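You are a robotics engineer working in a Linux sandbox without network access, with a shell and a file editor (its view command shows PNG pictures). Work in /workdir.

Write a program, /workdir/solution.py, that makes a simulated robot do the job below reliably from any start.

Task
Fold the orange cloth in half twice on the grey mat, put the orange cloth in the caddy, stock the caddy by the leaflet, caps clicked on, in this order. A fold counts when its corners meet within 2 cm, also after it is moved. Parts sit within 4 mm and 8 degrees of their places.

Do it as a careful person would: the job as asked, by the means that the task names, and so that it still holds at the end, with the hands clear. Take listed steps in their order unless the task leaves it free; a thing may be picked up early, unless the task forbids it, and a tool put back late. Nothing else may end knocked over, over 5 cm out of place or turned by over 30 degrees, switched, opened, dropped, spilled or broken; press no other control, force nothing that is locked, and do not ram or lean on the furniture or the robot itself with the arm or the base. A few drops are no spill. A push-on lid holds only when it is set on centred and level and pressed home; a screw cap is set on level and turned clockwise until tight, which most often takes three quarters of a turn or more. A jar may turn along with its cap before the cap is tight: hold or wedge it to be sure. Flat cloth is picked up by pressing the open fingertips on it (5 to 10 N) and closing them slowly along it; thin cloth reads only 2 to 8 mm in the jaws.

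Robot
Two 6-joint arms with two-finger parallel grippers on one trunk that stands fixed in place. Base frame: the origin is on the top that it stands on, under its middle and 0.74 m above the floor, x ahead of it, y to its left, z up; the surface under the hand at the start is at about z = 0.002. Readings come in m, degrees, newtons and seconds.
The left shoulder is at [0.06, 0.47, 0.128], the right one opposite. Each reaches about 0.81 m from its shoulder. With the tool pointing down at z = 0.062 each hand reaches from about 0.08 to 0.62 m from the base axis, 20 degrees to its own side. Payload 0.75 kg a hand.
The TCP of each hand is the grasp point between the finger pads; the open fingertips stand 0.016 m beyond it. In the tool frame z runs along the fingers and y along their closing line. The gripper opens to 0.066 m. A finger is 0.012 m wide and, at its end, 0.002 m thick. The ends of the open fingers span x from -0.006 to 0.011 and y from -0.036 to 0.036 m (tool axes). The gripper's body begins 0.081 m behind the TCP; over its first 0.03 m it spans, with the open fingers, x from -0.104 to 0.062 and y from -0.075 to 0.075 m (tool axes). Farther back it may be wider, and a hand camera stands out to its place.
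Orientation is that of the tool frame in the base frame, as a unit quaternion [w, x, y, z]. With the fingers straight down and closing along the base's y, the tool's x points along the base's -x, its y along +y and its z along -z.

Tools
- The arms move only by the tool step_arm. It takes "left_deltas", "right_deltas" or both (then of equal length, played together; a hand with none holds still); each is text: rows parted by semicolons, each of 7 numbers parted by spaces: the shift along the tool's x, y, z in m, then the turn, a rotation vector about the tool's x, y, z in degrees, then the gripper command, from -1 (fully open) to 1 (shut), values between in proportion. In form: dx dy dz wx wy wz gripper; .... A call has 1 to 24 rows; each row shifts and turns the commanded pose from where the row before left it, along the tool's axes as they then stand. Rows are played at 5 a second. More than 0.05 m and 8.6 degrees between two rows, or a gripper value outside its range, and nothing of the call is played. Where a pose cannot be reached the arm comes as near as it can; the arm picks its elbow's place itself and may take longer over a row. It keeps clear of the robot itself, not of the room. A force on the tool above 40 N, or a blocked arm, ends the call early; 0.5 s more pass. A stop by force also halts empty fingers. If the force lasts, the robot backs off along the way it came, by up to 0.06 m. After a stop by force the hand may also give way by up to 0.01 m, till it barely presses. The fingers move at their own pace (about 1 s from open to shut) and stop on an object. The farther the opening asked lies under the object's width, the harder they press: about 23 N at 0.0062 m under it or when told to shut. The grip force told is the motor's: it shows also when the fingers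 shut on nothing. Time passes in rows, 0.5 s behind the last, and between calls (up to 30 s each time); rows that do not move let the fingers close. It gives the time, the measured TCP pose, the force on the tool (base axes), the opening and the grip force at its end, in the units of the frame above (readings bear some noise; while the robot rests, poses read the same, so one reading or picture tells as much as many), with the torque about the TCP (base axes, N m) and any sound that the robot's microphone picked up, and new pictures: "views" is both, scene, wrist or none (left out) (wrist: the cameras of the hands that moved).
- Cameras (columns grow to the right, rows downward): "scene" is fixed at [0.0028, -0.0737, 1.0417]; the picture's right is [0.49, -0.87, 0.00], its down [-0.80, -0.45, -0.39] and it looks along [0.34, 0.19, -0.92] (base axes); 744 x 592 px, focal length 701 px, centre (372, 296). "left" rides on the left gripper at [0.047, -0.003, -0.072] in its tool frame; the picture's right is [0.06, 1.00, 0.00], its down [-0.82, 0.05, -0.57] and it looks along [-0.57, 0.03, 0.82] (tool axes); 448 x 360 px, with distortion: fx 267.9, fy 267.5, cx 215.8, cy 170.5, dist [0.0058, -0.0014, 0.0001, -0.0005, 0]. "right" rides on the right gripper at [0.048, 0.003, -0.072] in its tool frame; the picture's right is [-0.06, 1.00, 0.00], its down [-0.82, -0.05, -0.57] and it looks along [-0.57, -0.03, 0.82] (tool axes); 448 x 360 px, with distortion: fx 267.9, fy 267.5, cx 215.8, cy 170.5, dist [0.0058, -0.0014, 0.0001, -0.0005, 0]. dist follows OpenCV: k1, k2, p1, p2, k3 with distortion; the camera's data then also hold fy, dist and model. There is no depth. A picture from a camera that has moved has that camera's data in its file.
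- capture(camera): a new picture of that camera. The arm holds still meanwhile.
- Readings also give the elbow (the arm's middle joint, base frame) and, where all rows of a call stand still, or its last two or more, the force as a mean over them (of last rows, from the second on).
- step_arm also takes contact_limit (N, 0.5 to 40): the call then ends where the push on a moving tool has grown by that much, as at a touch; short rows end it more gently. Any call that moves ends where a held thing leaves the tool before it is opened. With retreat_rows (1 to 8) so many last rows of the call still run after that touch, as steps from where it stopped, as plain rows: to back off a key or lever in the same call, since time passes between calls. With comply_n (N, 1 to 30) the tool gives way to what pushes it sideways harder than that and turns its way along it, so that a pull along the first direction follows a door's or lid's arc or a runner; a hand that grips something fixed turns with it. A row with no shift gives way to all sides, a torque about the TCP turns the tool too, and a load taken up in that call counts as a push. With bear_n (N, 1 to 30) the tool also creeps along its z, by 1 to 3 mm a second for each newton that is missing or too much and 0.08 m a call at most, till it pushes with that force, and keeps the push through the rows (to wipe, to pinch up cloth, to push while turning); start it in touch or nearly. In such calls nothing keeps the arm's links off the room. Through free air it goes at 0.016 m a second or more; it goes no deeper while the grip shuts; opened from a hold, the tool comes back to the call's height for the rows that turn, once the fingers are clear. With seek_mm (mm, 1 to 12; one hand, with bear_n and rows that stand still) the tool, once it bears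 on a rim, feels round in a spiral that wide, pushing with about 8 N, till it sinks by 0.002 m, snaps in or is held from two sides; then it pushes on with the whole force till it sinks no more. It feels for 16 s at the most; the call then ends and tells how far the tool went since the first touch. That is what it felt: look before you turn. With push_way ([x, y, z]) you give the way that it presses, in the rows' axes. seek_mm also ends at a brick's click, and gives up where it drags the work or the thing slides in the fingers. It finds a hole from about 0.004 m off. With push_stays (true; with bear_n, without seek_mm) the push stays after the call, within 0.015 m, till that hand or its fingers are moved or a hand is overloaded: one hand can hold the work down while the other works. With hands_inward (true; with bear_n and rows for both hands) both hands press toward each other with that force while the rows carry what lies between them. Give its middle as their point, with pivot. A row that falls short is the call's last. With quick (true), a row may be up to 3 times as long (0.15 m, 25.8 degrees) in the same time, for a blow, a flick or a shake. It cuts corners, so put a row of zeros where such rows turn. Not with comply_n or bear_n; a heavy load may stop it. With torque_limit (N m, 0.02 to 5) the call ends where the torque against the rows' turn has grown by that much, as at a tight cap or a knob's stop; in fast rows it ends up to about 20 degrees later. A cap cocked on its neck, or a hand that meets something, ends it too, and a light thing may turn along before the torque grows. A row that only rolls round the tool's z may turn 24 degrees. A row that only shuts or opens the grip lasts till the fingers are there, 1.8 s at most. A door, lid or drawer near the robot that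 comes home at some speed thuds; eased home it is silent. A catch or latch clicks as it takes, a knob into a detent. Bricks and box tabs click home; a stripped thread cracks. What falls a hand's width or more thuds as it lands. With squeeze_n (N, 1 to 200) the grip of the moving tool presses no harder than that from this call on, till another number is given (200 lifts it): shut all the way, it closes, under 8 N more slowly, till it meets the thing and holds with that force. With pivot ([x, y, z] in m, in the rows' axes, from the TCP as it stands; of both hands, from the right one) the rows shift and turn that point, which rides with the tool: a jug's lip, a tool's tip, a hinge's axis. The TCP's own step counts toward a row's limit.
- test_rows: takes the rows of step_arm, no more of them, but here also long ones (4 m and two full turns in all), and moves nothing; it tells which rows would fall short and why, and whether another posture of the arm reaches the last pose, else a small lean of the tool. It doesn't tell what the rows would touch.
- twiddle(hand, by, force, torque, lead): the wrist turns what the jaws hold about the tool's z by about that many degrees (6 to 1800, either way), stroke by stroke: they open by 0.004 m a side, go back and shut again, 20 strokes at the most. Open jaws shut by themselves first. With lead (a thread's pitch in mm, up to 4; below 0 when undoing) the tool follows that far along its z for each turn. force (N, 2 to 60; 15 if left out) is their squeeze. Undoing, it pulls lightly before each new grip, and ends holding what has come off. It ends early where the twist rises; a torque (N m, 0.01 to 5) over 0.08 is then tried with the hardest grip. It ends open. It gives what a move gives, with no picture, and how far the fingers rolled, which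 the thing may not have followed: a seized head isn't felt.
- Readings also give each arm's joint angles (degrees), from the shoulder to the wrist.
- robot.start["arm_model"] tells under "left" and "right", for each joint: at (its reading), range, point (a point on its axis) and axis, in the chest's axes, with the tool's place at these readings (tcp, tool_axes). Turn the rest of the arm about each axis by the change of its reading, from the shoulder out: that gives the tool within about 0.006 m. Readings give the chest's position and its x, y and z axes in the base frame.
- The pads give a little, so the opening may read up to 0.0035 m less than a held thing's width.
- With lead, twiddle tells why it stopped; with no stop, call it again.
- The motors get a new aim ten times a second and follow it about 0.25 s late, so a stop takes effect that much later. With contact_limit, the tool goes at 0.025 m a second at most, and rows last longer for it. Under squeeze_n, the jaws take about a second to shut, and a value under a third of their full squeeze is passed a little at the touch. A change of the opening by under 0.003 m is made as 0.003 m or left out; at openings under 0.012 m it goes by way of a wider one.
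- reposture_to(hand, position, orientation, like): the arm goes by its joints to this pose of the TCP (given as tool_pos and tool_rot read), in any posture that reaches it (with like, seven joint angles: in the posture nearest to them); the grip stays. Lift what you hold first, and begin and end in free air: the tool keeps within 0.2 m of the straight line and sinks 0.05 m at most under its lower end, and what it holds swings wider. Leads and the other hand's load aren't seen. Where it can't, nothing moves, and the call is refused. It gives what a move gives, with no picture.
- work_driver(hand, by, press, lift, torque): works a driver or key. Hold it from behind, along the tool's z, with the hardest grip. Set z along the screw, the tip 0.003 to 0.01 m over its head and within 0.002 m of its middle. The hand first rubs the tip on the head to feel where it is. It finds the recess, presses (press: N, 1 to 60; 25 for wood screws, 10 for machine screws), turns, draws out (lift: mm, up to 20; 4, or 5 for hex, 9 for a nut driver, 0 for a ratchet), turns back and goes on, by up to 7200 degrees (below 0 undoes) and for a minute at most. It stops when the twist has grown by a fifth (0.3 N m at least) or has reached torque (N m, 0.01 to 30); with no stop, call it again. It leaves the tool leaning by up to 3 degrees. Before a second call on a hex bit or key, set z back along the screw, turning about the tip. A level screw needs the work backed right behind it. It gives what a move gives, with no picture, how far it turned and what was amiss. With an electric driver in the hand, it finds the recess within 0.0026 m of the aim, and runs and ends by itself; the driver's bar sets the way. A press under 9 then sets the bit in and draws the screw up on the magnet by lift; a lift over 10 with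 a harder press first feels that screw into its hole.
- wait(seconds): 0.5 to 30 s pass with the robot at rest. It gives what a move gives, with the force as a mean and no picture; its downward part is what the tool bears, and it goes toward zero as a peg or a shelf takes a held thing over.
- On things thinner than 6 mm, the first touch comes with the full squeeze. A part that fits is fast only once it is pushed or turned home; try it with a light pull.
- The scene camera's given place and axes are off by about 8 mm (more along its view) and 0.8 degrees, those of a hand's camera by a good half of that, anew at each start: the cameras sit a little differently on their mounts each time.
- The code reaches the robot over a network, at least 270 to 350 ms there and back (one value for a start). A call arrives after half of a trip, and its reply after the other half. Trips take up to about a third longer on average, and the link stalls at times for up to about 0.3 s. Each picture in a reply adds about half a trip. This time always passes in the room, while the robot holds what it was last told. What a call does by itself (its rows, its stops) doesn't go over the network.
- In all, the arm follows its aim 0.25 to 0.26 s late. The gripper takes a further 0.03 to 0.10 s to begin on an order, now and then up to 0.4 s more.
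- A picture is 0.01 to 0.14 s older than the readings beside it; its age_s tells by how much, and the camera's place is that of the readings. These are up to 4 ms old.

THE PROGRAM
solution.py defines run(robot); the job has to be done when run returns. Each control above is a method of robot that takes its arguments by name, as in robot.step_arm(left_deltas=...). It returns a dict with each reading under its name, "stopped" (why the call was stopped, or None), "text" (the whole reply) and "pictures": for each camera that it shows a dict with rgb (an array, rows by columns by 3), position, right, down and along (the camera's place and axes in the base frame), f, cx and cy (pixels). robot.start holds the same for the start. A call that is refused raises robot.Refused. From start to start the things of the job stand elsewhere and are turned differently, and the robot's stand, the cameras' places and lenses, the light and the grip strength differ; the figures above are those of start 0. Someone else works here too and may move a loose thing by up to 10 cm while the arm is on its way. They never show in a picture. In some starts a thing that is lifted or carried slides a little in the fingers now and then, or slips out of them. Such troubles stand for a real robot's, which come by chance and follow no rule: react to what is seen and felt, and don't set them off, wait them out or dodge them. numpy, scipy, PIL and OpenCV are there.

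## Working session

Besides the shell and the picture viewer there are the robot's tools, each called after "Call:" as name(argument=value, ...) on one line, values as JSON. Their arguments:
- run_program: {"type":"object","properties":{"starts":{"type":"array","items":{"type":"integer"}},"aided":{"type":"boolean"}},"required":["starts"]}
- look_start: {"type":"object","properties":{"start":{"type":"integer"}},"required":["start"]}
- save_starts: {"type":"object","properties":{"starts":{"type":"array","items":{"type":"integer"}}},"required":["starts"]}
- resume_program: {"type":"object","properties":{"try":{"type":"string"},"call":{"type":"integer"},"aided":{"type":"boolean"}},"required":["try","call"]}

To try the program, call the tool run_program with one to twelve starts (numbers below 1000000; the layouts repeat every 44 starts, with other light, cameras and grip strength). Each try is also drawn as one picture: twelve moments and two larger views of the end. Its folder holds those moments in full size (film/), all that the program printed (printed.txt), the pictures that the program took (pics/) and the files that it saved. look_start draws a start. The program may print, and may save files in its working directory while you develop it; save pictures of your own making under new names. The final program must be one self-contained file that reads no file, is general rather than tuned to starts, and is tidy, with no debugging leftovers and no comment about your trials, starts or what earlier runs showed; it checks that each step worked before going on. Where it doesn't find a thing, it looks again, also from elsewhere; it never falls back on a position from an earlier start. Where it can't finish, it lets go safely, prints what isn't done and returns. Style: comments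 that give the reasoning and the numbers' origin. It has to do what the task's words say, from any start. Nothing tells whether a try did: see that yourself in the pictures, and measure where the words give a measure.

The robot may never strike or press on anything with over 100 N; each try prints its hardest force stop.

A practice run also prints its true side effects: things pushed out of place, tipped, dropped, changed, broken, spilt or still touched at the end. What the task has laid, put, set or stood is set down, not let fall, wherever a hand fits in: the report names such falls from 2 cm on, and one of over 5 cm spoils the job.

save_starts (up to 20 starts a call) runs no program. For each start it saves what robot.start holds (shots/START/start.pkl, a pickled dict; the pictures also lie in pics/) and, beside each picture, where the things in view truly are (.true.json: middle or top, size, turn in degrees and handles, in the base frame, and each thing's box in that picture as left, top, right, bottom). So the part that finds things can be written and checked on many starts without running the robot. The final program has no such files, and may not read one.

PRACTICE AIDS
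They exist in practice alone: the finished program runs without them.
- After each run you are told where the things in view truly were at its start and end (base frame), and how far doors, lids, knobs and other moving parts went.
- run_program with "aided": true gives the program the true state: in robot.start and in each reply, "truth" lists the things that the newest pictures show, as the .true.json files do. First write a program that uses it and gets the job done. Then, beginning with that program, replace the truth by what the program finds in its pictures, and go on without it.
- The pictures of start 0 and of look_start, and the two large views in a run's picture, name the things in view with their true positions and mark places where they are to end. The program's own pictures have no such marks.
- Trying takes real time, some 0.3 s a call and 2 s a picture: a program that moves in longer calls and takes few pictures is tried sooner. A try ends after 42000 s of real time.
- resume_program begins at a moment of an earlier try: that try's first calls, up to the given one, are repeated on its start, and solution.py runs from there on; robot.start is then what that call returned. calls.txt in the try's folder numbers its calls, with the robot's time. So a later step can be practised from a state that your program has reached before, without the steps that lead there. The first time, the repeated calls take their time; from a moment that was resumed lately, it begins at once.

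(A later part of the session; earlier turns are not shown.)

```bash
cd /workdir; cat src/f_sheet.py; cat src/d_room.py; cat dev/hook.py
```

```text
# ---------------------------------------------------------------------------------------------
# Seeing the cloth
# ---------------------------------------------------------------------------------------------

SIDE = 0.278        # of the cloth, as it measures lying flat
CLOTH_Z = 0.004     # the top of one layer on the mat


class Sheet:
    """The cloth's outline as the views show it at the height of an edge that lies on the mat."""

    @classmethod
    def seen_in(cls, views, middle, z=CLOTH_Z):
        """The largest orange thing round this place, or None."""
        grid = Map(middle - 0.36, middle + 0.36, 0.001)
        masks, seen = zip(*(grid.warp(view, view.orange(), z) for view in views))
        share = (np.array(masks) * seen).sum(0) / np.maximum(np.sum(seen, 0), 1)
        found = blobs(share > 0.5, 5000)
        dbg_views(views)  #DBG
        return cls(grid, ndimage.binary_fill_holes(found[0]), share, np.any(seen, 0)) if found else None

    def __init__(self, grid, mask, share, seen):
        self.grid, self.mask, self.share = grid, mask, share
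        self.unseen = np.sum(grow(mask, 3) & ~seen)
        self.area = self.mask.sum() * self.grid.cell ** 2 / SIDE ** 2
        self.middle = self.grid.to_table(np.argwhere(self.mask).mean(0)[::-1], 0)
        rim = max(cv2.findContours(self.mask.astype(np.uint8), cv2.RETR_EXTERNAL, cv2.CHAIN_APPROX_NONE)[0], key=len)
        self.yaw = cv2.minAreaRect(rim)[2]
        # The outline runs anticlockwise, with a point for each mm.
        rim = ndimage.gaussian_filter1d(rim[::-1, 0].astype(float), 1, 0, mode="wrap")
        run = np.r_[0, np.cumsum(norm(np.diff(rim, axis=0)))]
        self.rim = self.grid.to_table(np.stack([np.interp(np.arange(run[-1]), run, c) for c in rim.T], 1), 0)

    def border(self, way):
        """The straight line along the side that faces about this way, as (point, outward heading)."""
        way += wrap(self.yaw - way, 90)
        offsets = self.rim - self.middle
        out, along = offsets @ toward(way), offsets @ toward(way + 90)
        keep = (out > 0) & (np.abs(along) < 0.75 * np.abs(along).max())
        fit = least_squares(lambda line: line[0] + line[1] * along[keep] - out[keep], [np.median(out[keep]), 0],
                            loss="cauchy", f_scale=0.001).x
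        return self.middle + toward(way) * fit[0], way - np.degrees(np.arctan(fit[1]))

    def frame(self, way):
        """Where the four borders meet, anticlockwise from the corner ahead and to the left."""
        lines = [self.border(way + 90 * k) for k in range(4)]
        normals = np.array([toward(h)[:2] for _, h in lines])
        reach = np.array([p @ toward(h) for p, h in lines])
        return np.array([at_height(np.linalg.solve(normals[[k, k - 3]], reach[[k, k - 3]]), 0) for k in range(4)])

    def shape(self, way):
        """The frame's sides, and how far each of its corners lies off the outline."""
        frame = self.frame(way)
        return norm(frame - np.roll(frame, -1, 0)), np.array([norm(self.nearest(p) - p) for p in frame])

    def shift_in(self, view, near):
        """How far a close view has the outline round this place shifted, or None if it is not there."""
        along = unit(np.roll(self.rim, -3, 0) - np.roll(self.rim, 3, 0))
        points = self.rim + UP * CLOTH_Z
        keep = np.flatnonzero((norm(self.rim - at_height(near, 0)) < 0.05) & view.sees(points))[::2]
        points, outward = points[keep], np.cross(along[keep], UP)
        i, found, _ = view.find_edges(points, along[keep], outward, -view.tealness, 18, 0.15)
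        beyond = ((view.on_plane(found, CLOTH_Z) - points[i]) * outward[i]).sum(1)
        # The second term keeps the shift from running along a straight edge.
        fit = least_squares(lambda shift: np.r_[outward[i, :2] @ shift - beyond, shift * 0.7], [0, 0],
                            loss="cauchy", f_scale=0.001)
        dbg("shift", (fit.x * 1e3).round(1), np.sum(np.abs(fit.fun[:-2]) < 0.003), len(keep))  #DBG
        return np.r_[fit.x, 0] if np.sum(np.abs(fit.fun[:-2]) < 0.003) >= 0.35 * len(keep) else None

    def still_in(self, view, near):
        """Whether a close view has cloth and mat where they were. Raised cloth seems to reach further."""
        points = self.grid.points(CLOTH_Z)[::3, ::3]
        close = (norm(points - near) < 0.06) & view.sees(points)
        orange = sample(view.orange(), view.pixels(points), 0, False) > 0
        inside, outside = (close & mask[::3, ::3] for mask in (grow(self.mask, -7), ~grow(self.mask, 25)))
        dbg("still", orange[inside].sum(), inside.sum(), orange[outside].sum(), outside.sum())  #DBG
        return orange[inside].sum() >= 0.9 * inside.sum() and orange[outside].sum() <= 0.2 * outside.sum()

    def nearest(self, p):
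        return self.rim[np.argmin(norm(self.rim - at_height(p, 0)))]

    def edge(self, p, way):
        """Where a line from p leaves the cloth, as a mean over the width of a pinch."""
        offsets = self.rim - at_height(p, 0)
        near = (np.abs(offsets @ toward(way + 90)) < 0.016) & (offsets @ toward(way) > 0)
        return at_height(p, 0) + toward(way) * np.median(offsets[near] @ toward(way))

    def peaks(self):
        """Points of the outline that may be corners: (doubt, index in the outline, inward heading).

        A corner that lies free is sharp, square and at the same place in all views; the end of a
        fold is blunter, and as it stands higher the views disagree about it.
        """
        def chords(mm):
            return [unit(np.roll(self.rim, -sign * mm, 0) - self.rim) for sign in (1, -1)]

        def angles(mm):
            ahead, behind = chords(mm)
            return np.degrees(np.arctan2(np.cross(ahead, behind)[:, 2], (ahead * behind).sum(1))) % 360

        fine, mid, coarse = angles(5), angles(11), angles(22)
        disputed = ndimage.uniform_filter(4 * self.share * (1 - self.share), 21)
        result = []
        for k in np.flatnonzero((mid == ndimage.minimum_filter1d(mid, 31, mode="wrap")) & (mid < 145)):
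            doubt = max(0, fine[k] - 105) + abs(mid[k] - 92) / 2 + abs(coarse[k] - 88) / 2
            doubt += 200 * sample(disputed, self.grid.to_cells(self.rim[k:k + 1]))[0]
            result.append((doubt, k, heading(sum(chords(22))[k])))
        return sorted(result)

    def hems(self):
        """Pairs of peaks that may be the ends of one hem, as (doubt, [(corner, along the hem, across it)] * 2).

        Between neighbouring corners the outline is no longer than the hem and winds little; on
        its way to the opposite corner it has to get round a third one.
        """
        ways = np.roll(self.rim, -8, 0) - np.roll(self.rim, 8, 0)
        ways = np.degrees(np.arctan2(ways[:, 1], ways[:, 0]))
        winding = np.abs(wrap(np.roll(ways, -1) - ways))
        result = []
        for (doubt, i, inward), (other_doubt, j, other_inward) in itertools.permutations(self.peaks()[:8], 2):
            between_them = np.arange(i, i + (j - i) % len(self.rim)) % len(self.rim)
            chord = self.rim[j] - self.rim[i]
            if 0.1 < norm(chord) < SIDE + 0.012 and len(between_them) < 0.55 * len(self.rim):
                ends = (self.rim[i], inward - 45, inward + 45), (self.rim[j], other_inward + 45, other_inward - 45)
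                askew = abs(wrap(ends[0][1] - heading(chord))) + abs(wrap(ends[1][1] - heading(-chord)))
                doubts = (doubt, other_doubt, askew / 6, winding[between_them[18:-18]].sum() / 5,
                          max(0, len(between_them) - 1000 * SIDE) / 2, 300 * max(0, 0.18 - norm(chord)))
                dbg_hem(ends, doubts)  #DBG
                result.append((sum(doubts), ends))
        return sorted(result, key=lambda hem: hem[0])


def work_place(world):
    """Where the cloth is spread: as far left as the mat, the caddy and the right hand's reach allow."""
    x, y, _ = world.pose("mat")[0]
    caddy = world.point("caddy", box_points(BLOCK[0], TRAY[1], 1))[:, 1].min()
    return np.array([x - 0.035, min(0.03, y + MAT_HALF[0] - 0.004, caddy - 0.02) - SIDE / 2 - 0.016, 0])


def look_at_cloth(arms, caddy_first=False):
    """Three views from nearly straight above, turned so that the fingers hide different parts.

    If they miss some of the cloth, more are added from round about.
    """
    arms.jaws.update(dict.fromkeys(SHOULDER, FULL_OPENING))
    place, tray, views = work_place(arms.world), arms.world.point("caddy", TRAY_MIDDLE), []
    on_mat = [("right", place + [*offset, 0]) for offset in ((0.03, 0), (0.03, 0.1), (0, -0.12), (-0.08, 0.03))]
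    at_caddy = [("left", tray + [*offset, 0]) for offset in ((0, 0), (-0.1, -0.08))]
    for side, target in at_caddy + on_mat if caddy_first else on_mat + at_caddy:
        others, fresh = {other: PARKED[other] for other in SHOULDER if other != side}, []
        for turn in (60, 0, -60):
            pose = looking_at(target, heading(target - SHOULDER[side]) + turn, -20, 0.245)
            if reachable(side, *pose):
                travel(arms, {side: pose, **({} if fresh else others)}, look=True)
                fresh.append(arms.view(side))
        arms.world.adjust(fresh, ("mat", "caddy"), CLOSE)
        views += fresh
        sheet = Sheet.seen_in(views, target)
        if sheet and sheet.unseen < 150:
            break
    if not sheet:
        raise Trouble("the cloth was not found")
    return sheet
# ---------------------------------------------------------------------------------------------
# Keeping clear of things
# ---------------------------------------------------------------------------------------------


def box_points(low, high, spacing=0.014):
    ticks = [np.linspace(a, b, 2 + int((b - a) / spacing)) for a, b in zip(low, high)]
    grid = np.stack(np.meshgrid(*ticks), -1).reshape(-1, 3)
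    return grid[((grid == low) | (grid == high)).any(1)]


def box_distance(points, low, high):
    beyond = np.maximum(low - points, points - high)
    return norm(np.maximum(beyond, 0)) + np.minimum(beyond.max(-1), 0)


def post_distance(points, foot, radius, height):
    """Distance from an upright cylinder."""
    out, up = norm(points[..., :2] - foot[:2]) - radius, points[..., 2] - foot[2] - height
    return np.hypot(np.maximum(out, 0), np.maximum(up, 0)) + np.minimum(np.maximum(out, up), 0)


# Pictures show the gripper's body as a cross within its stated box: the fingers' rail, a housing
# on a stalk, the camera opposite it, and the wrist behind them (tool frame).
HAND_BOXES = np.array([[[-0.035, -0.075, -0.125], [0.035, 0.075, -0.081]],
                       [[-0.106, -0.027, -0.145], [-0.035, 0.027, -0.081]],
                       [[0.035, -0.013, -0.1], [0.064, 0.013, -0.065]],
                       [[-0.038, -0.038, -0.24], [0.038, 0.038, -0.125]]])
BODY_POINTS = np.vstack([box_points(*box) for box in HAND_BOXES])
FOREARM_RADIUS = 0.045


def finger_points(opening):
    """Points round both fingers, which widen from their ends as finger_lines() tells."""
    back = np.linspace(0, 0.09, 16)[:, None, None]
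    across, out = np.linspace(0, 1, 5)[:, None], np.linspace(0, 1, 3)
    x = (0.0074 + 0.18 * back) * across + np.maximum(-0.0028 - 0.363 * back, -0.033) * (1 - across)
    y = opening / 2 + np.minimum(0.002 + 0.511 * back, 0.042) * out
    finger = np.stack(np.broadcast_arrays(x, y, TIP[2] - back), -1).reshape(-1, 3)
    return np.vstack([finger, finger * [1, -1, 1]])


def forearm_points(side, pose):
    elbow, wrist = forward(side, inverse(side, *pose))[2][2:4]
    return np.linspace(elbow, wrist, 9)


def hands_gap(poses):
    """The room between the two hands and their forearms."""
    gaps = []
    for side, other in itertools.permutations(poses):
        (p, R), (q, S) = poses[side], poses[other]
        for points, radius in ((p + BODY_POINTS[::2] @ R.T, 0), (forearm_points(side, (p, R)), FOREARM_RADIUS)):
            gaps += [box_distance((points - q) @ S, *box).min() - radius for box in HAND_BOXES]
    left, right = (forearm_points(side, poses[side]) for side in SHOULDER)
    return min(*gaps, norm(left[:, None] - right).min() - 2 * FOREARM_RADIUS)


class Room:
    """What stands on the table."""

    def __init__(self, world):
        self.world = world
        self.feet, self.stocked = {}, {}    # of the parts: on the table, and in the caddy's frame

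    def parts(self):
        return {**self.feet, **{name: self.world.point("caddy", own) for name, own in self.stocked.items()}}

    def on_table(self, p):
        """Whether a part can stand here: beside the caddy, short of the leaflet, within reach."""
        return (box_distance(self.world.own("caddy", p), BLOCK[0], TRAY[1]) > 0.003
                and -0.08 < p[0] < self.world.pose("mat")[0][0] + 0.21
                and 0.09 < norm((p - SHOULDER["left"])[:2]) < 0.68)

    def distance(self, points, skip=()):
        # The leaflet leans back by 36 degrees from about the mat's far edge, on the caddy's side.
        mat = self.world.pose("mat")[0]
        leaflet = np.maximum((mat[0] + 0.168 - points[:, 0]) * 0.81 + points[:, 2] * 0.59,
                             mat[1] + 0.21 - points[:, 1])
        found = [leaflet, mat[0] + 0.36 - points[:, 0], post_distance(points, np.zeros(3), 0.045, 1)]
        found += [post_distance(points, shoulder, 0.075, 0.06) for shoulder in SHOULDER.values()]
        own = self.world.own("caddy", points)
        inside_tray = (TRAY_HALF - np.abs(own - TRAY_MIDDLE)[:, :2]).min(1)
        found += [box_distance(own, *BLOCK), np.maximum(box_distance(own, *TRAY), inside_tray)]
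        for name, foot in self.parts().items():
            if name not in skip:
                found += [post_distance(points, foot, *post) for post in PARTS[name].posts]
        return np.min(found, 0)

    def clearance(self, pose, opening, skip=()):
        """The least room round the hand. The table counts only for what is not a finger."""
        p, R = pose
        body, fingers = p + BODY_POINTS @ R.T, p + finger_points(opening) @ R.T
        return min(body[:, 2].min(), self.distance(np.vstack([body, fingers]), skip).min())


def tip_pose(tip, angles):
    """The TCP pose that has the fingertips' end at this place; angles as tool_rot() takes them."""
    R = tool_rot(*angles)
    return tip - R @ TIP, R


def strain(side, pose):
    """A cost, in the measure of degrees of tilt, that grows as the elbow straightens."""
    return 3 * max(0, 62 - inverse(side, *pose)[2]) if reachable(side, *pose) else np.inf


def wrist_roll(side, place):
    return inverse(side, *tip_pose(*place))[5]


def stances(room, side, choices, opening, rises=(0,), skip=(), most=30):
    """The usable ones among (cost, fingertip place, angles), best first, also when so much higher."""
    rated = [(cost + np.hypot(*angles[1:]) + max(strain(side, tip_pose(tip + UP * h, angles)) for h in rises),
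              tip, angles) for cost, tip, angles in choices]
    usable = []
    for cost, tip, angles in sorted(rated, key=lambda choice: choice[0]):
        if cost == np.inf or len(usable) == most:
            break
        clear = min(room.clearance(tip_pose(tip + UP * h, angles), opening, skip) for h in rises)
        if clear > 0.008:
            usable.append((cost + 3000 * max(0, 0.022 - clear), tip, angles))
    return sorted(usable, key=lambda choice: choice[0])


def good_stances(room, choices, opening, rises=(0,)):
    """For one hand or two that leave each other room: {side: (fingertip place, angles)}, best first.

    There is one for each way round that the wrists can be rolled.
    """
    each = [[(cost, place, wrist_roll(side, place) > 0)
             for cost, *place in stances(room, side, options, opening, rises, most=60)]
            for side, options in choices.items()]
    given = set()
    for together in sorted(itertools.product(*each), key=lambda pair: sum(choice[0] for choice in pair)):
        _, places, rolls = zip(*together)
        poses = {side: tip_pose(*place) for side, place in zip(choices, places)}
        if rolls not in given and (len(poses) == 1 or hands_gap(poses) > 0.02):
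            given.add(rolls)
            yield dict(zip(choices, places))


def best_stance(room, choices, opening, rises=(0,)):
    return next(good_stances(room, choices, opening, rises), None)


def aloft(side, pose):
    """The pose lifted to the safe height, and drawn toward the shoulder if that overstretches the arm."""
    p, R = at_height(pose[0], max(pose[0][2], SAFE_Z)), pose[1]
    while inverse(side, p, R)[2] < 42:
        p = p + 0.005 * unit(at_height(SHOULDER[side] - p, 0))
    return p, R


def travel(arms, goals, look=False):
    """Up to the safe height, across and down. A hand that would be in the way is parked first."""
    def routes(ends):
        return {side: [aloft(side, arms.pose(side)), aloft(side, end), end] for side, end in ends.items()}

    def roomy(ends):
        ways = {side: [arms.pose(side)] * 9 for side in SHOULDER}
        ways.update({side: between(side, *route[:2], np.linspace(0.2, 1, 8)) + route[2:]
                     for side, route in routes(ends).items()})
        return all(hands_gap(dict(zip(ways, poses))) > 0.015 for poses in zip(*ways.values()))

    if not roomy(goals):
        arms.move_all(routes(PARKED))
    return arms.move_all(routes(goals), look=look)
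# ---- dev only ----
import pickle, os, sys, time, traceback
np.set_printoptions(precision=4, suppress=True, linewidth=220)
LOG = []; TAG = ['']; OFF = [0]
def dbg(*a):
    with open('dbg.txt', 'a') as f: print(*a, file=f)
def dbg_tag(t): TAG[0] = t; dbg('##', t)
def dbg_img(name, im):
    os.makedirs('dbg', exist_ok=True); cv2.imwrite('dbg/%03d_%s.jpg' % (len(LOG) - 1, name), im)
def dbg_move(arms, tracks, options):
    r = arms.reply; LOG[-1][1]['_state'] = arms.world.state.copy()
    extra = [l for l in r['text'].split('\n') if not l.startswith(('left_', 'right_', 'chest', 'left joints', 'right joints', 'time_s', 'truth', 'stops so far'))]
    for s in tracks:
        dbg('%3d %4.0f' % (len(LOG) - 1, r['time_s']), s[0], 'n%d' % len(tracks[s]), np.round(arms.tip(s), 4), 'e', np.round(difference(arms.pose(s), arms.world.tool_pose(s, tracks[s][-1][0])), 1), 'F', r[s + '_contact_force'], 'op', r[s + '_opening'], r[s + '_grasp_force'], options or '', str(extra)[:300] if extra else '')
def dbg_truth(name):
    for _, r in LOG[::-1]:
        for t in r.get('truth', []):
            if t['name'] == name: return t
class Rec:
    def __init__(s, robot):
        s.r = robot; s.start = robot.start; s.Refused = robot.Refused; LOG.append(('start', dict(robot.start)))
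    def __getattr__(s, name):
        def f(**k):
            r = getattr(s.r, name)(**k); d = dict(r); d['_call'] = (name, k); LOG.append((TAG[0], d)); return r
        return f
def dbg_key(r): return tuple(np.round(np.r_[r['time_s'], r['left_tool_pos'], r['right_tool_pos']], 4).tolist())
def dbg_save(name, arms, **extra):
    """state for resuming at the present call"""
    a = {k: v for k, v in vars(arms).items() if k not in ('robot', 'world', 'reply')}
    pickle.dump((dbg_key(arms.reply), dict(vars(arms.world)), a, extra), open('state_%s_%d.pkl' % (name, OFF[0] + len(LOG) - 1), 'wb'))
    dbg('saved', name, OFF[0] + len(LOG) - 1, arms.reply['time_s'])
def dbg_resume(robot):
    """arms, extra for a resumed try, or None"""
    import glob
    if robot.start['time_s'] == 0: return None
    key = np.array(dbg_key(robot.start)); best = None
    for f in glob.glob('/workdir/runs/*/state_*.pkl'):
        try: k, w, a, extra = pickle.load(open(f, 'rb'))
        except Exception: continue
        d = np.abs(np.array(k) - key) @ np.r_[0.001, np.ones(6)]
        if best is None or d < best[0]: best = d, f, w, a, extra
    d, f, w, a, extra = best; dbg('resumed', f, d); OFF[0] = int(f[:-4].split('_')[-1])
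    world = World(); vars(world).update(w); arms = Arms(robot, world); vars(arms).update({k: v for k, v in a.items() if k not in ('told', 'lead')})
    return arms, extra
def dbg_begin(robot):
    got = dbg_resume(robot)
    if got: return got[0]
    arms = Arms(robot, World()); survey(arms); w = arms.world
    for s in SHOULDER: dbg(s, np.round(w.arm(s), 1))
    for t, n in (('mat', 'grey mat'), ('caddy', 'teal cleaning caddy')): dbg(t, w.pose(t)[0], heading(w.pose(t)[1][:, 0]), dbg_truth(n))
    dbg_save('survey', arms); return arms
def dev_run(robot, main):
    try: main(Rec(robot))
    except Exception: dbg(traceback.format_exc()); print(traceback.format_exc().split("\n")[-2][-120:])
    finally:
        for _, r in LOG:
            if 'pictures' in r: r['pictures'] = {c: {**P, 'rgb': None, 'png': cv2.imencode('.png', P['rgb'])[1]} for c, P in r['pictures'].items()}
        pickle.dump(LOG, open('log.pkl', 'wb'))
LIKE = []
def dbg_like(*a): LIKE.append(a)
SH=dict(zip(['bottle','blower','tube','pot','blue cap','black cap','lid'],['white spray bottle','red air blower','yellow swab tube','green putty pot','blue bottle cap','black tube cap','green pot lid']))
def dbg_name(): return os.getcwd().split('/')[-1].replace('start','')
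def dbg_part(v,poses,tag):
    if not LOG:return
    im=cv2.resize(np.ascontiguousarray(v.rgb[...,::-1]),None,fx=2,fy=2,interpolation=cv2.INTER_CUBIC)
    P=[PARTS[n].outline(v,p)[0] for n,p in poses]+[v.world.point('caddy',e.at) for e in(CADDY_EDGES,RIM_EDGES)];P=np.vstack(P)
    for p in v.pixels(P)[v.depth(P)>.02]:cv2.circle(im,tuple(np.clip((p+.5)*2-.5,-1e4,1e4).round().astype(int).tolist()),2,(255,0,255),-1)
    cv2.putText(im,dbg_name()+' %d '%(len(LOG)-1)+tag,(3,40),0,1.4,(0,255,255),3);dbg_img('P_'+tag.replace(' ',''),im)
def dbg_lost(arms,name,load):
    dbg('## LOST',name,'held' if load else 'pick',arms.reply['stopped'])
    if 'truth' in LOG[0][1]:arms.robot.capture(camera='scene');dbg(dbg_truth(SH[name]))
def dbg_result(arms,room,name):
    if 'truth' not in LOG[0][1]:return
    arms.robot.capture(camera='left');t=dbg_truth(SH[name]);c=dbg_truth('teal cleaning caddy');own=(np.array(t['centre'])-c['centre'])@rot_z(c['yaw'])
    dbg('## RESULT',name,((np.r_[own[:2],t['foot_top_z'][0]]-room.stocked[name])*1e3).round(1),t['tilt'],'caddy',c['centre'][:2],c['yaw'])
def dbg_held(arms,load,own=None):
    v=arms.view('left');dbg_part(v,[(load.name,load.pose(v.tool))],'held '+load.name)
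    if 'truth' not in LOG[0][1]:return
    t=dbg_truth(SH[load.name]);c=dbg_truth('teal cleaning caddy');f=load.pose(arms.pose('left'))[0]
    tp=arms.world.point('caddy',(at_height(np.array(t['centre'])-c['centre'],0))@rot_z(c['yaw']))
    d=(at_height(tp,t['foot_top_z'][0])-f)@arms.pose('left')[1]
    dbg('true',(d*1e3).round(1),t['tilt'],'' if own is None else ('off',((tp-arms.world.point('caddy',own))@arms.pose('left')[1]*1e3)[:2].round(1).tolist()))
def dbg_at(arms,load,aim,f=''):
    dbg("at",f,((load.pose(arms.pose(HAND))[0]-aim)@arms.pose(HAND)[1]*[1e3,1e3,-1e3]).round(1),arms.reply["left_contact_force"][2],(arms.reply["stopped"] or "")[:12],arms.snaps)
HEMS=[]
def dbg_hem(e,d):HEMS.append((e,d))
VIEWS=[[]];CORN=[None]
def dbg_views(v):VIEWS[0]=v
def dbg_shift(arms):
    t=dbg_truth('grey mat');p,R=arms.world.pose('mat');A=rot_z(wrap(heading(R[:,0])-90,180))
    return lambda q:at_height(p+A@(np.array(q)-t['top']),q[2])
def dbg_corners(arms):
    t=dbg_truth('orange cloth')
    if not t:return np.zeros((0,3))
    f=dbg_shift(arms);c=CORN[0]=np.array([f(q) for q in t['own_corners']])
    dbg('cloth',(c*1e3).round().astype(int).tolist(),t['lies_open'],t['top_z'],'sides',(norm(c-np.roll(c,1,0))*1e3).round().astype(int),'diag',(norm(c[:2]-c[2:])*1e3).round().astype(int))
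    return c
def dbg_pair(d,corners,way=0):
    c=CORN[0];f=lambda p:'?' if c is None else (lambda d:str(d.argmin()) if d.min()<.012 else '%d~'%d.argmin() if d.min()<.03 else 'x')(norm(c[:,:2]-p[:2]))
    dbg('## pair','%d%s'%(d,'b' if way<0 else 'f'),'-'.join(f(v[0]) for v in corners.values()))
def dbg_plan(x):dbg('plan',[{s[0]:np.round(np.r_[st[s][0][:2]*1e3,wrap(st[s][1][0]),st[s][1][1:]]).astype(int).tolist() for s in st} if st else None for st in x])
def dbg_look(arms,sh,folds,way=None):
    tag=['heap' if len([1 for t,_ in LOG if t])==0 else 'laid','strip','packet','tray'][folds];dbg_tag(tag);c=dbg_corners(arms)
    sides,gaps=sh.shape([0,STRIP_WAY,PACKET_WAY,PACKET_WAY][folds]);m=''
    if len(c) and folds:
        D=norm(c[:,None]-c);m='MIS %d'%(1e3*(np.sort(D,1)[:,1].max() if folds==1 else D.max()))
    dbg('sheet %s %.3f'%(tag,sh.area),(sides*1e3).round().astype(int).tolist(),(gaps*1e3).round().astype(int).tolist(),m,'unseen',sh.unseen)
    dbg_sheet(sh,c,tag,.19 if folds<2 else .12);dbg_save(tag,arms)
def dbg_sheet(sh,c,tag,half=.19):
    cell=half/300;u=np.arange(half,-half,-cell)[:600];m=sh.middle;X,Y=np.meshgrid(m[0]+u,m[1]+u,indexing='ij');P=np.stack([X,Y,X*0+.004],-1)
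    acc=np.zeros((600,600,3));n=np.zeros((600,600,1))
    for v in VIEWS[0]:
        px=v.pixels(P).astype(np.float32);im=cv2.remap(np.ascontiguousarray(v.rgb[...,::-1]),px[...,0],px[...,1],cv2.INTER_CUBIC);s=v.sees(P)[...,None];acc+=im*s;n+=s
    im=(acc/np.maximum(n,1)).astype(np.uint8);f=lambda p:(int((m[1]+half-p[1])/cell),int((m[0]+half-p[0])/cell))
    for k,p in enumerate(c):cv2.circle(im,f(p),4,(0,255,0),2);cv2.putText(im,str(k),f(p),0,1,(255,255,255),2)
    cv2.putText(im,dbg_name()+' '+tag,(3,40),0,1.4,(0,255,255),3);dbg_img('S_'+tag,im)

FILM=[0]
def dbg_leg(arms,k):
    if not FILM[0]:return
    r=arms.robot.capture(camera='scene');P=r['pictures']['scene'];t=dbg_truth('orange cloth');c=np.array(t['own_corners']);D=norm(c[:,None]-c)
    m=np.array(t['centre'])-P['position'];u=int(P['cx']+P['f']*(m@P['right'])/(m@P['along']));v=int(P['cy']+P['f']*(m@P['down'])/(m@P['along']))
    im=np.pad(P['rgb'][...,::-1],((200,200),(200,200),(0,0)))[v+90:v+310,u+90:u+310];im=cv2.resize(np.ascontiguousarray(im),(600,600),interpolation=cv2.INTER_CUBIC)
    cv2.putText(im,'leg%d %d'%(k,D.max()*1e3),(3,40),0,1.4,(0,255,255),3);dbg_img('S_leg',im);dbg('leg',k,(c*1e3).round().astype(int).tolist(),[(arms.tip(s)*1e3).round().astype(int).tolist() for s in SHOULDER])
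```

```bash
cd /workdir; cat src/c_arm.py; cat dev/x20.py dev/x16.py dev/build.py; for f in dev/*.sh; do echo "# $f"; cat $f; done
```

```text
# ---------------------------------------------------------------------------------------------
# Moving the arms
# ---------------------------------------------------------------------------------------------

ROWS_PER_CALL = 24
ROW_TURN = 6.0      # of the 8.6 degrees that a row may turn; the rest is room for the trailing
TRAVEL = 0.03       # m a row (0.15 m/s) in free air
GIVE = 0.2          # degrees that a joint's reading lags for each N m, measured against the table
SAFE_Z = 0.19       # the fingertips then clear the tallest part, 0.118, with a cap in them


def trailing(side, joints, way):
    """How far each joint's command lies ahead of its reading; way (-1 to 1) is how it last turned.

    Measured in free air: the friction has a fixed part and one that grows with the load, and the
    shoulder also droops under the load.
    """
    load = gravity_torque(side, joints)
    friction = np.array([0.12, 0.15, 0.1, 0.12, 0.12, 0.12]) + np.array([0, 0.1, 0.07, 0, 0, 0]) * np.abs(load)
    return way * friction - np.array([0, 0.17, 0, 0, 0, 0]) * load


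class Arms:
    """Both arms, addressed in true poses.

    Rows are steps from the last command, which is never told. It is taken to lie ahead of the
    joint readings by the trailing, so each move also makes up for what the one before fell short.
    """

    def __init__(self, robot, world):
        self.robot, self.world, self.reply = robot, world, robot.start
        self.way = {side: np.zeros(6) for side in SHOULDER}
        self.snaps = 0      # heard so far
        self.lead = {}      # of a command that was left beyond something firm
        self.jaws = {side: self.opening(side) for side in SHOULDER}

    def joints(self, side):
        return inverse(side, *read_pose(self.reply, side))

    def pose(self, side):
        return self.world.tool_pose(side, self.joints(side))

    def tip(self, side):
        p, R = self.pose(side)
        return p + R @ TIP

    def opening(self, side):
        return self.reply[side + "_opening"]

    def told(self, side):
        """The joint readings that the last command would give in free air."""
        return self.joints(side) + self.lead.get(side, 0)

    def play(self, tracks, look=False, tied=False, **options):
        """Run equally long tracks of (joint readings, opening), one per hand, as rows.

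        Says whether they ran to their end. What hands fall short that are tied to something is
        not made up for: that would wind the soft arms up, and they would spring when let go.
        """
        steps = [self.steps(side, track) for side, track in tracks.items()]
        rows = []
        for together in zip(*steps):    # a step that is too long for one row is split
            parts = 1 + int(max(max(norm(shift) / 0.049, norm(turn) / 8.5) for shift, turn, _ in together))
            rows += [[" ".join(f"{v:.6f}" for v in (*shift @ rot(turn * k / parts) / parts, *turn / parts, grip))
                      for shift, turn, grip in together] for k in range(parts)]
        for first in range(0, len(rows), ROWS_PER_CALL):
            lines = zip(*rows[first:first + ROWS_PER_CALL])
            last = first + ROWS_PER_CALL >= len(rows)
            self.reply = self.robot.step_arm(**{side + "_deltas": "; ".join(own) for side, own in zip(tracks, lines)},
                                             views="wrist" if look and last else "none", **options)
            self.snaps += "snap" in self.reply["text"]
            dbg_move(self, {s: t[first:first + ROWS_PER_CALL] or t for s, t in tracks.items()}, options)  #DBG
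            if self.reply["stopped"] or "out of reach" in self.reply["text"]:
                return False
        if tied:
            self.lead.update({side: track[-1][0] - self.joints(side) for side, track in tracks.items()})
        return True

    def steps(self, side, track):
        """(shift, turn, gripper command) from each command of the track to the next."""
        before, steps = self.told(side), []
        self.lead.pop(side, None)
        p0, R0 = forward(side, before + trailing(side, before, self.way[side]))[:2]
        for joints, self.jaws[side] in track:
            # A joint that is asked for a tenth of a degree or more counts as turning that way.
            self.way[side] = np.clip(self.way[side] + 20 * (joints - before), -1, 1)
            p, R = forward(side, joints + trailing(side, joints, self.way[side]))[:2]
            steps.append((R0.T @ (p - p0), rotvec(R0.T @ R), np.clip(1 - 2 * self.jaws[side] / FULL_OPENING, -1, 1)))
            before, p0, R0 = joints, p, R
        return steps

    def track(self, routes, step):
        """Tracks along routes of poses; the hands pass their n-th poses at the same time."""
        tracks = {side: [] for side in routes}
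        here = {side: self.world.tool_pose(side, self.told(side)) for side in routes}
        *_, last = legs = list(zip(*routes.values()))
        for leg in legs:
            count = 0 if leg is not last else 1
            for side, end in zip(routes, leg):
                swing, roll = swing_and_roll(side, here[side], end)
                count = max(count, norm(end[0] - here[side][0]) / step, np.hypot(norm(swing), roll) / ROW_TURN)
            count = int(np.ceil(count - 1e-3))
            for side, end in zip(routes, leg):
                poses = between(side, here[side], end, np.linspace(0, 1, count + 1)[1:])
                tracks[side] += [(self.world.joints_for(side, pose), self.jaws[side]) for pose in poses]
                here[side] = end
        return tracks

    def move_all(self, routes, step=TRAVEL, rest=0, look=False, **options):
        tracks = self.track(routes, step)
        # A picture is up to 0.14 s older than its readings, so the hand rests a row before it.
        rest = max(rest, int(look))
        return self.play({side: t + t[-1:] * rest for side, t in tracks.items()}, look, **options)

    def move(self, side, *route, **options):
        return self.move_all({side: route}, **options)

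    def set_jaws(self, openings, rows=1, look=False, **options):
        tracks = {side: [(self.joints(side), o)
                         for o in np.linspace(self.jaws[side], opening, rows + 1)[1:]]
                  for side, opening in openings.items()}
        return self.play(tracks, look, **options)

    def settle(self, poses, within=0.001, tries=3):
        """Move again till the fingertips lie this close to where the poses put them."""
        for _ in range(tries):
            off = {side: [pose] for side, pose in poses.items()
                   if norm(self.tip(side) - pose[0] - pose[1] @ TIP) > within}
            if off:
                self.move_all(off, rest=1)

    def push(self, side, pose, force=0.0, rows=4):
        """Go to a pose that may be blocked, and press down on it with this force.

        Each joint is led by its own share of the load. A command that merely lies lower would
        tilt the soft arm and drag the work sideways.
        """
        start, end = self.told(side), self.world.joints_for(side, pose)
        end = end - GIVE * force * jacobian(side, end)[2]
        track = [(joints, self.jaws[side]) for joints in np.linspace(start, end, rows + 1)[1:]]
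        self.play({side: track + track[-1:]}, tied=True)

    def view(self, side):
        """The hand's picture at the end of the last move, or a new one."""
        if side not in self.reply.get("pictures", {}):
            self.reply = {**self.reply, "pictures": self.robot.capture(camera=side)["pictures"]}
        return View(self.reply, side, self.world)

    def look(self, poses):
        self.move_all({side: [pose] for side, pose in poses.items()}, look=True)
        return [self.view(side) for side in poses]


# ---------------------------------------------------------------------------------------------
# The first look round
# ---------------------------------------------------------------------------------------------

def survey_pose(x, y, yaw):
    return np.array([x, y, 0.27]), tool_rot(yaw, -12)


# Places over the table from which the cameras cover all that the hands can reach. The fingers hide
# the lower corners of a picture, so the views overlap and turn.
SURVEY = [{"left": survey_pose(*left), "right": survey_pose(*right)} for left, right in (
    ((0.33, 0.42, 0), (0.27, -0.16, 10)), ((0.30, 0.24, 0), (0.25, -0.30, 40)),
    ((0.33, 0.20, -50), (0.36, -0.34, 90)), ((0.27, 0.32, -110), (0.20, -0.22, -10)),
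    ((0.30, 0.42, -150), (0.40, -0.26, 130)), ((0.42, 0.36, -120), (0.30, -0.22, 60)))]
ELSEWHERE = [survey_pose(*place) for place in (
    (0.26, 0.50, 20), (0.40, 0.46, -60), (0.38, 0.24, 60), (0.28, 0.16, 40), (0.22, 0.14, -60),
    (0.26, 0.10, -140), (0.16, 0.24, -150), (0.24, 0.30, 170))]
PARKED = {"left": (np.array([0.30, 0.36, 0.27]), tool_rot(-20)),
          "right": (np.array([0.28, -0.44, 0.27]), tool_rot(20))}


def check_poses(side, target, turns, leans, height):
    """Reachable poses that look at the target from several sides."""
    outward = heading(target - SHOULDER[side])
    poses = [looking_at(target, outward + turn, lean, height) for turn, lean in zip(turns, leans)]
    return [pose for pose in poses if reachable(side, *pose) and pose[0][0] < 0.45]


def survey(arms):
    """Find the mat and the caddy, and calibrate both arms on them. Gives the views."""
    world = arms.world
    arms.set_jaws({side: FULL_OPENING for side in SHOULDER})
    views = [view for poses in SURVEY for view in arms.look(poses)]
    for side in SHOULDER:
        own = [view for view in views if view.side == side]
        world.mounts[side] = (np.mean([v.given_mount[0] for v in own], 0),
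                              Rotation.from_matrix([v.given_mount[1] for v in own]).mean().as_matrix())
        world.learn_cast(own)
    world.adjust(views, ("fingers",), WIDE)

    mat = find_rectangle(views, View.grey, MAT_HALF, MAT_TOP)
    if mat is None:
        raise Trouble("the mat was not found")
    world.put("mat", *mat)
    if not find_caddy(world, [view for view in views if view.side == "left"], ("mat",)):
        raise Trouble("the caddy was not found")
    world.adjust(views, ("mat", "caddy"), WIDE, keep=False)

    # Lower and leaning postures, like those of the work, pin the joints' zeros down.
    middle = world.pose("mat")[0]
    for offset, turns, leans in (((0.12, 0.1), (-25, 25), (25, 10)), ((-0.1, 0.1), (-70, 0, 70), (0, 20, 0)),
                                 ((0.1, -0.1), (-40, 40), (-15, 15))):
        for pose in check_poses("right", middle + [*offset, 0], turns, leans, 0.16):
            views += arms.look({"right": pose})
    arms.move("right", PARKED["right"])
    for target, turns, leans in ((world.point("caddy", SOCKETS.mean(0)), (-100, -35, 35, 100), (0, -15, 0, 0)),
                                 (middle + [-0.05, 0.13, 0], (-20, 15), (15, 30)),
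                                 (middle + [0.08, 0.08, 0], (0,), (35,))):
        for pose in check_poses("left", target, turns, leans, 0.18):
            views += arms.look({"left": pose})
    arms.move("left", PARKED["left"])
    world.adjust(views, ("mat", "caddy"), WIDE)
    return views
def main(robot):
    arms,e=dbg_resume(robot);room=Room(arms.world)
    sh=look_at_cloth(arms);dbg_corners(arms);fold_first(arms,room,sh);sh=look_at_cloth(arms);dbg_look(arms,sh,1);FILM[0]=1
    fold_second(arms,room,sh);sh=look_at_cloth(arms);dbg_look(arms,sh,2)
def main(robot):
    arms=Arms(robot,World());views=survey(arms);room=Room(arms.world);dbg_save('survey',arms)
    note_parts(room,[v for v in views if v.side=='left'][:6],list(PARTS));dbg('found',len(room.feet))
    fold_and_stow(arms,room)
"""build.py dev [experiment.py] | final | lib"""
import sys,glob,re
parts=[open(f).read().rstrip('\n')+'\n' for f in sorted(glob.glob('/workdir/src/*.py'))]
src='\n\n'.join(parts)
if sys.argv[1]=='final':
    src='\n'.join(l for l in src.split('\n') if not l.rstrip().endswith('#DBG'))
    assert 'dbg' not in src.lower()
    open('/workdir/solution.py','w').write(src)
else:
    src=src.replace('def run(robot):','def main(robot):')+'\n\n'+open('/workdir/dev/hook.py').read()
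    open('/workdir/dev/lib.py','w').write(src)
    if sys.argv[1]=='dev':
        if len(sys.argv)>2:src+='\n\n'+open(sys.argv[2]).read()
        src+='\n\ndef run(robot):\n    dev_run(robot, main)\n'
        open('/workdir/solution.py','w').write(src)
compile(src,'s','exec')
# dev/at.sh
grep -h '^at\|^## \|Trouble:\|Error' /workdir/runs/$1/dbg.txt | sed 's/  */ /g; s/\[ /[/g; s/ \]/]/g; s/^at //' | cut -c1-50 | tr '\n' '|' | sed 's/|## /\n/g'; echo
# dev/c.sh
# c.sh run : one line per start
for d in /workdir/runs/$1*; do echo -n "${d##*_start}: "; grep -h '^sheet\|^## \(pair\|toss\|MISS\|GONE\|STOP\)\|Trouble:\|Error' $d/dbg.txt | sed 's/^## //; s/^sheet \(.\)[a-z]* \([0-9.]*\) .*\] \(MIS \([0-9]*\)\)\? unseen.*/\1\2(\4)/; s/()//; s/\([a-z]\)0\./\1./; s/pair /P/' | cut -c1-60 | tr '\n' ' '; echo; done
# dev/d.sh
#!/bin/bash
# d.sh run from to
sed -n "/^## $2/,/^## ${3:-zzz}/p" /workdir/runs/$1/dbg.txt | grep -v '^ *[0-9]* *[0-9]* [lr] n\|^saved\|^  \|^Traceback' | sed 's/  */ /g; s/\[ /[/g; s/ \]/]/g; s/ None \[\]//' | cut -c1-${W:-130}
# dev/l.sh
cd /workdir; d=$(ls -d runs/* | tail -1); grep -h "^leg [${1:-15}]\|^pinch\|^sheet\|^cloth\|Error\|^## [A-Z]" $d/dbg.txt | cut -c1-130; python3 dev/sv.py $(basename $d) S_ 8 0.35
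# dev/r.sh
for d in /workdir/runs/$1*; do echo -n "${d##*/}: "; grep -h 'RESULT\|LOST\|Trouble:\|Error' $d/dbg.txt | sed 's/## RESULT//; s/caddy \[.*//; s/  */ /g; s/\[ /[/; s/ \]/]/' | cut -c1-100 | tr '\n' '|'; echo; done
```

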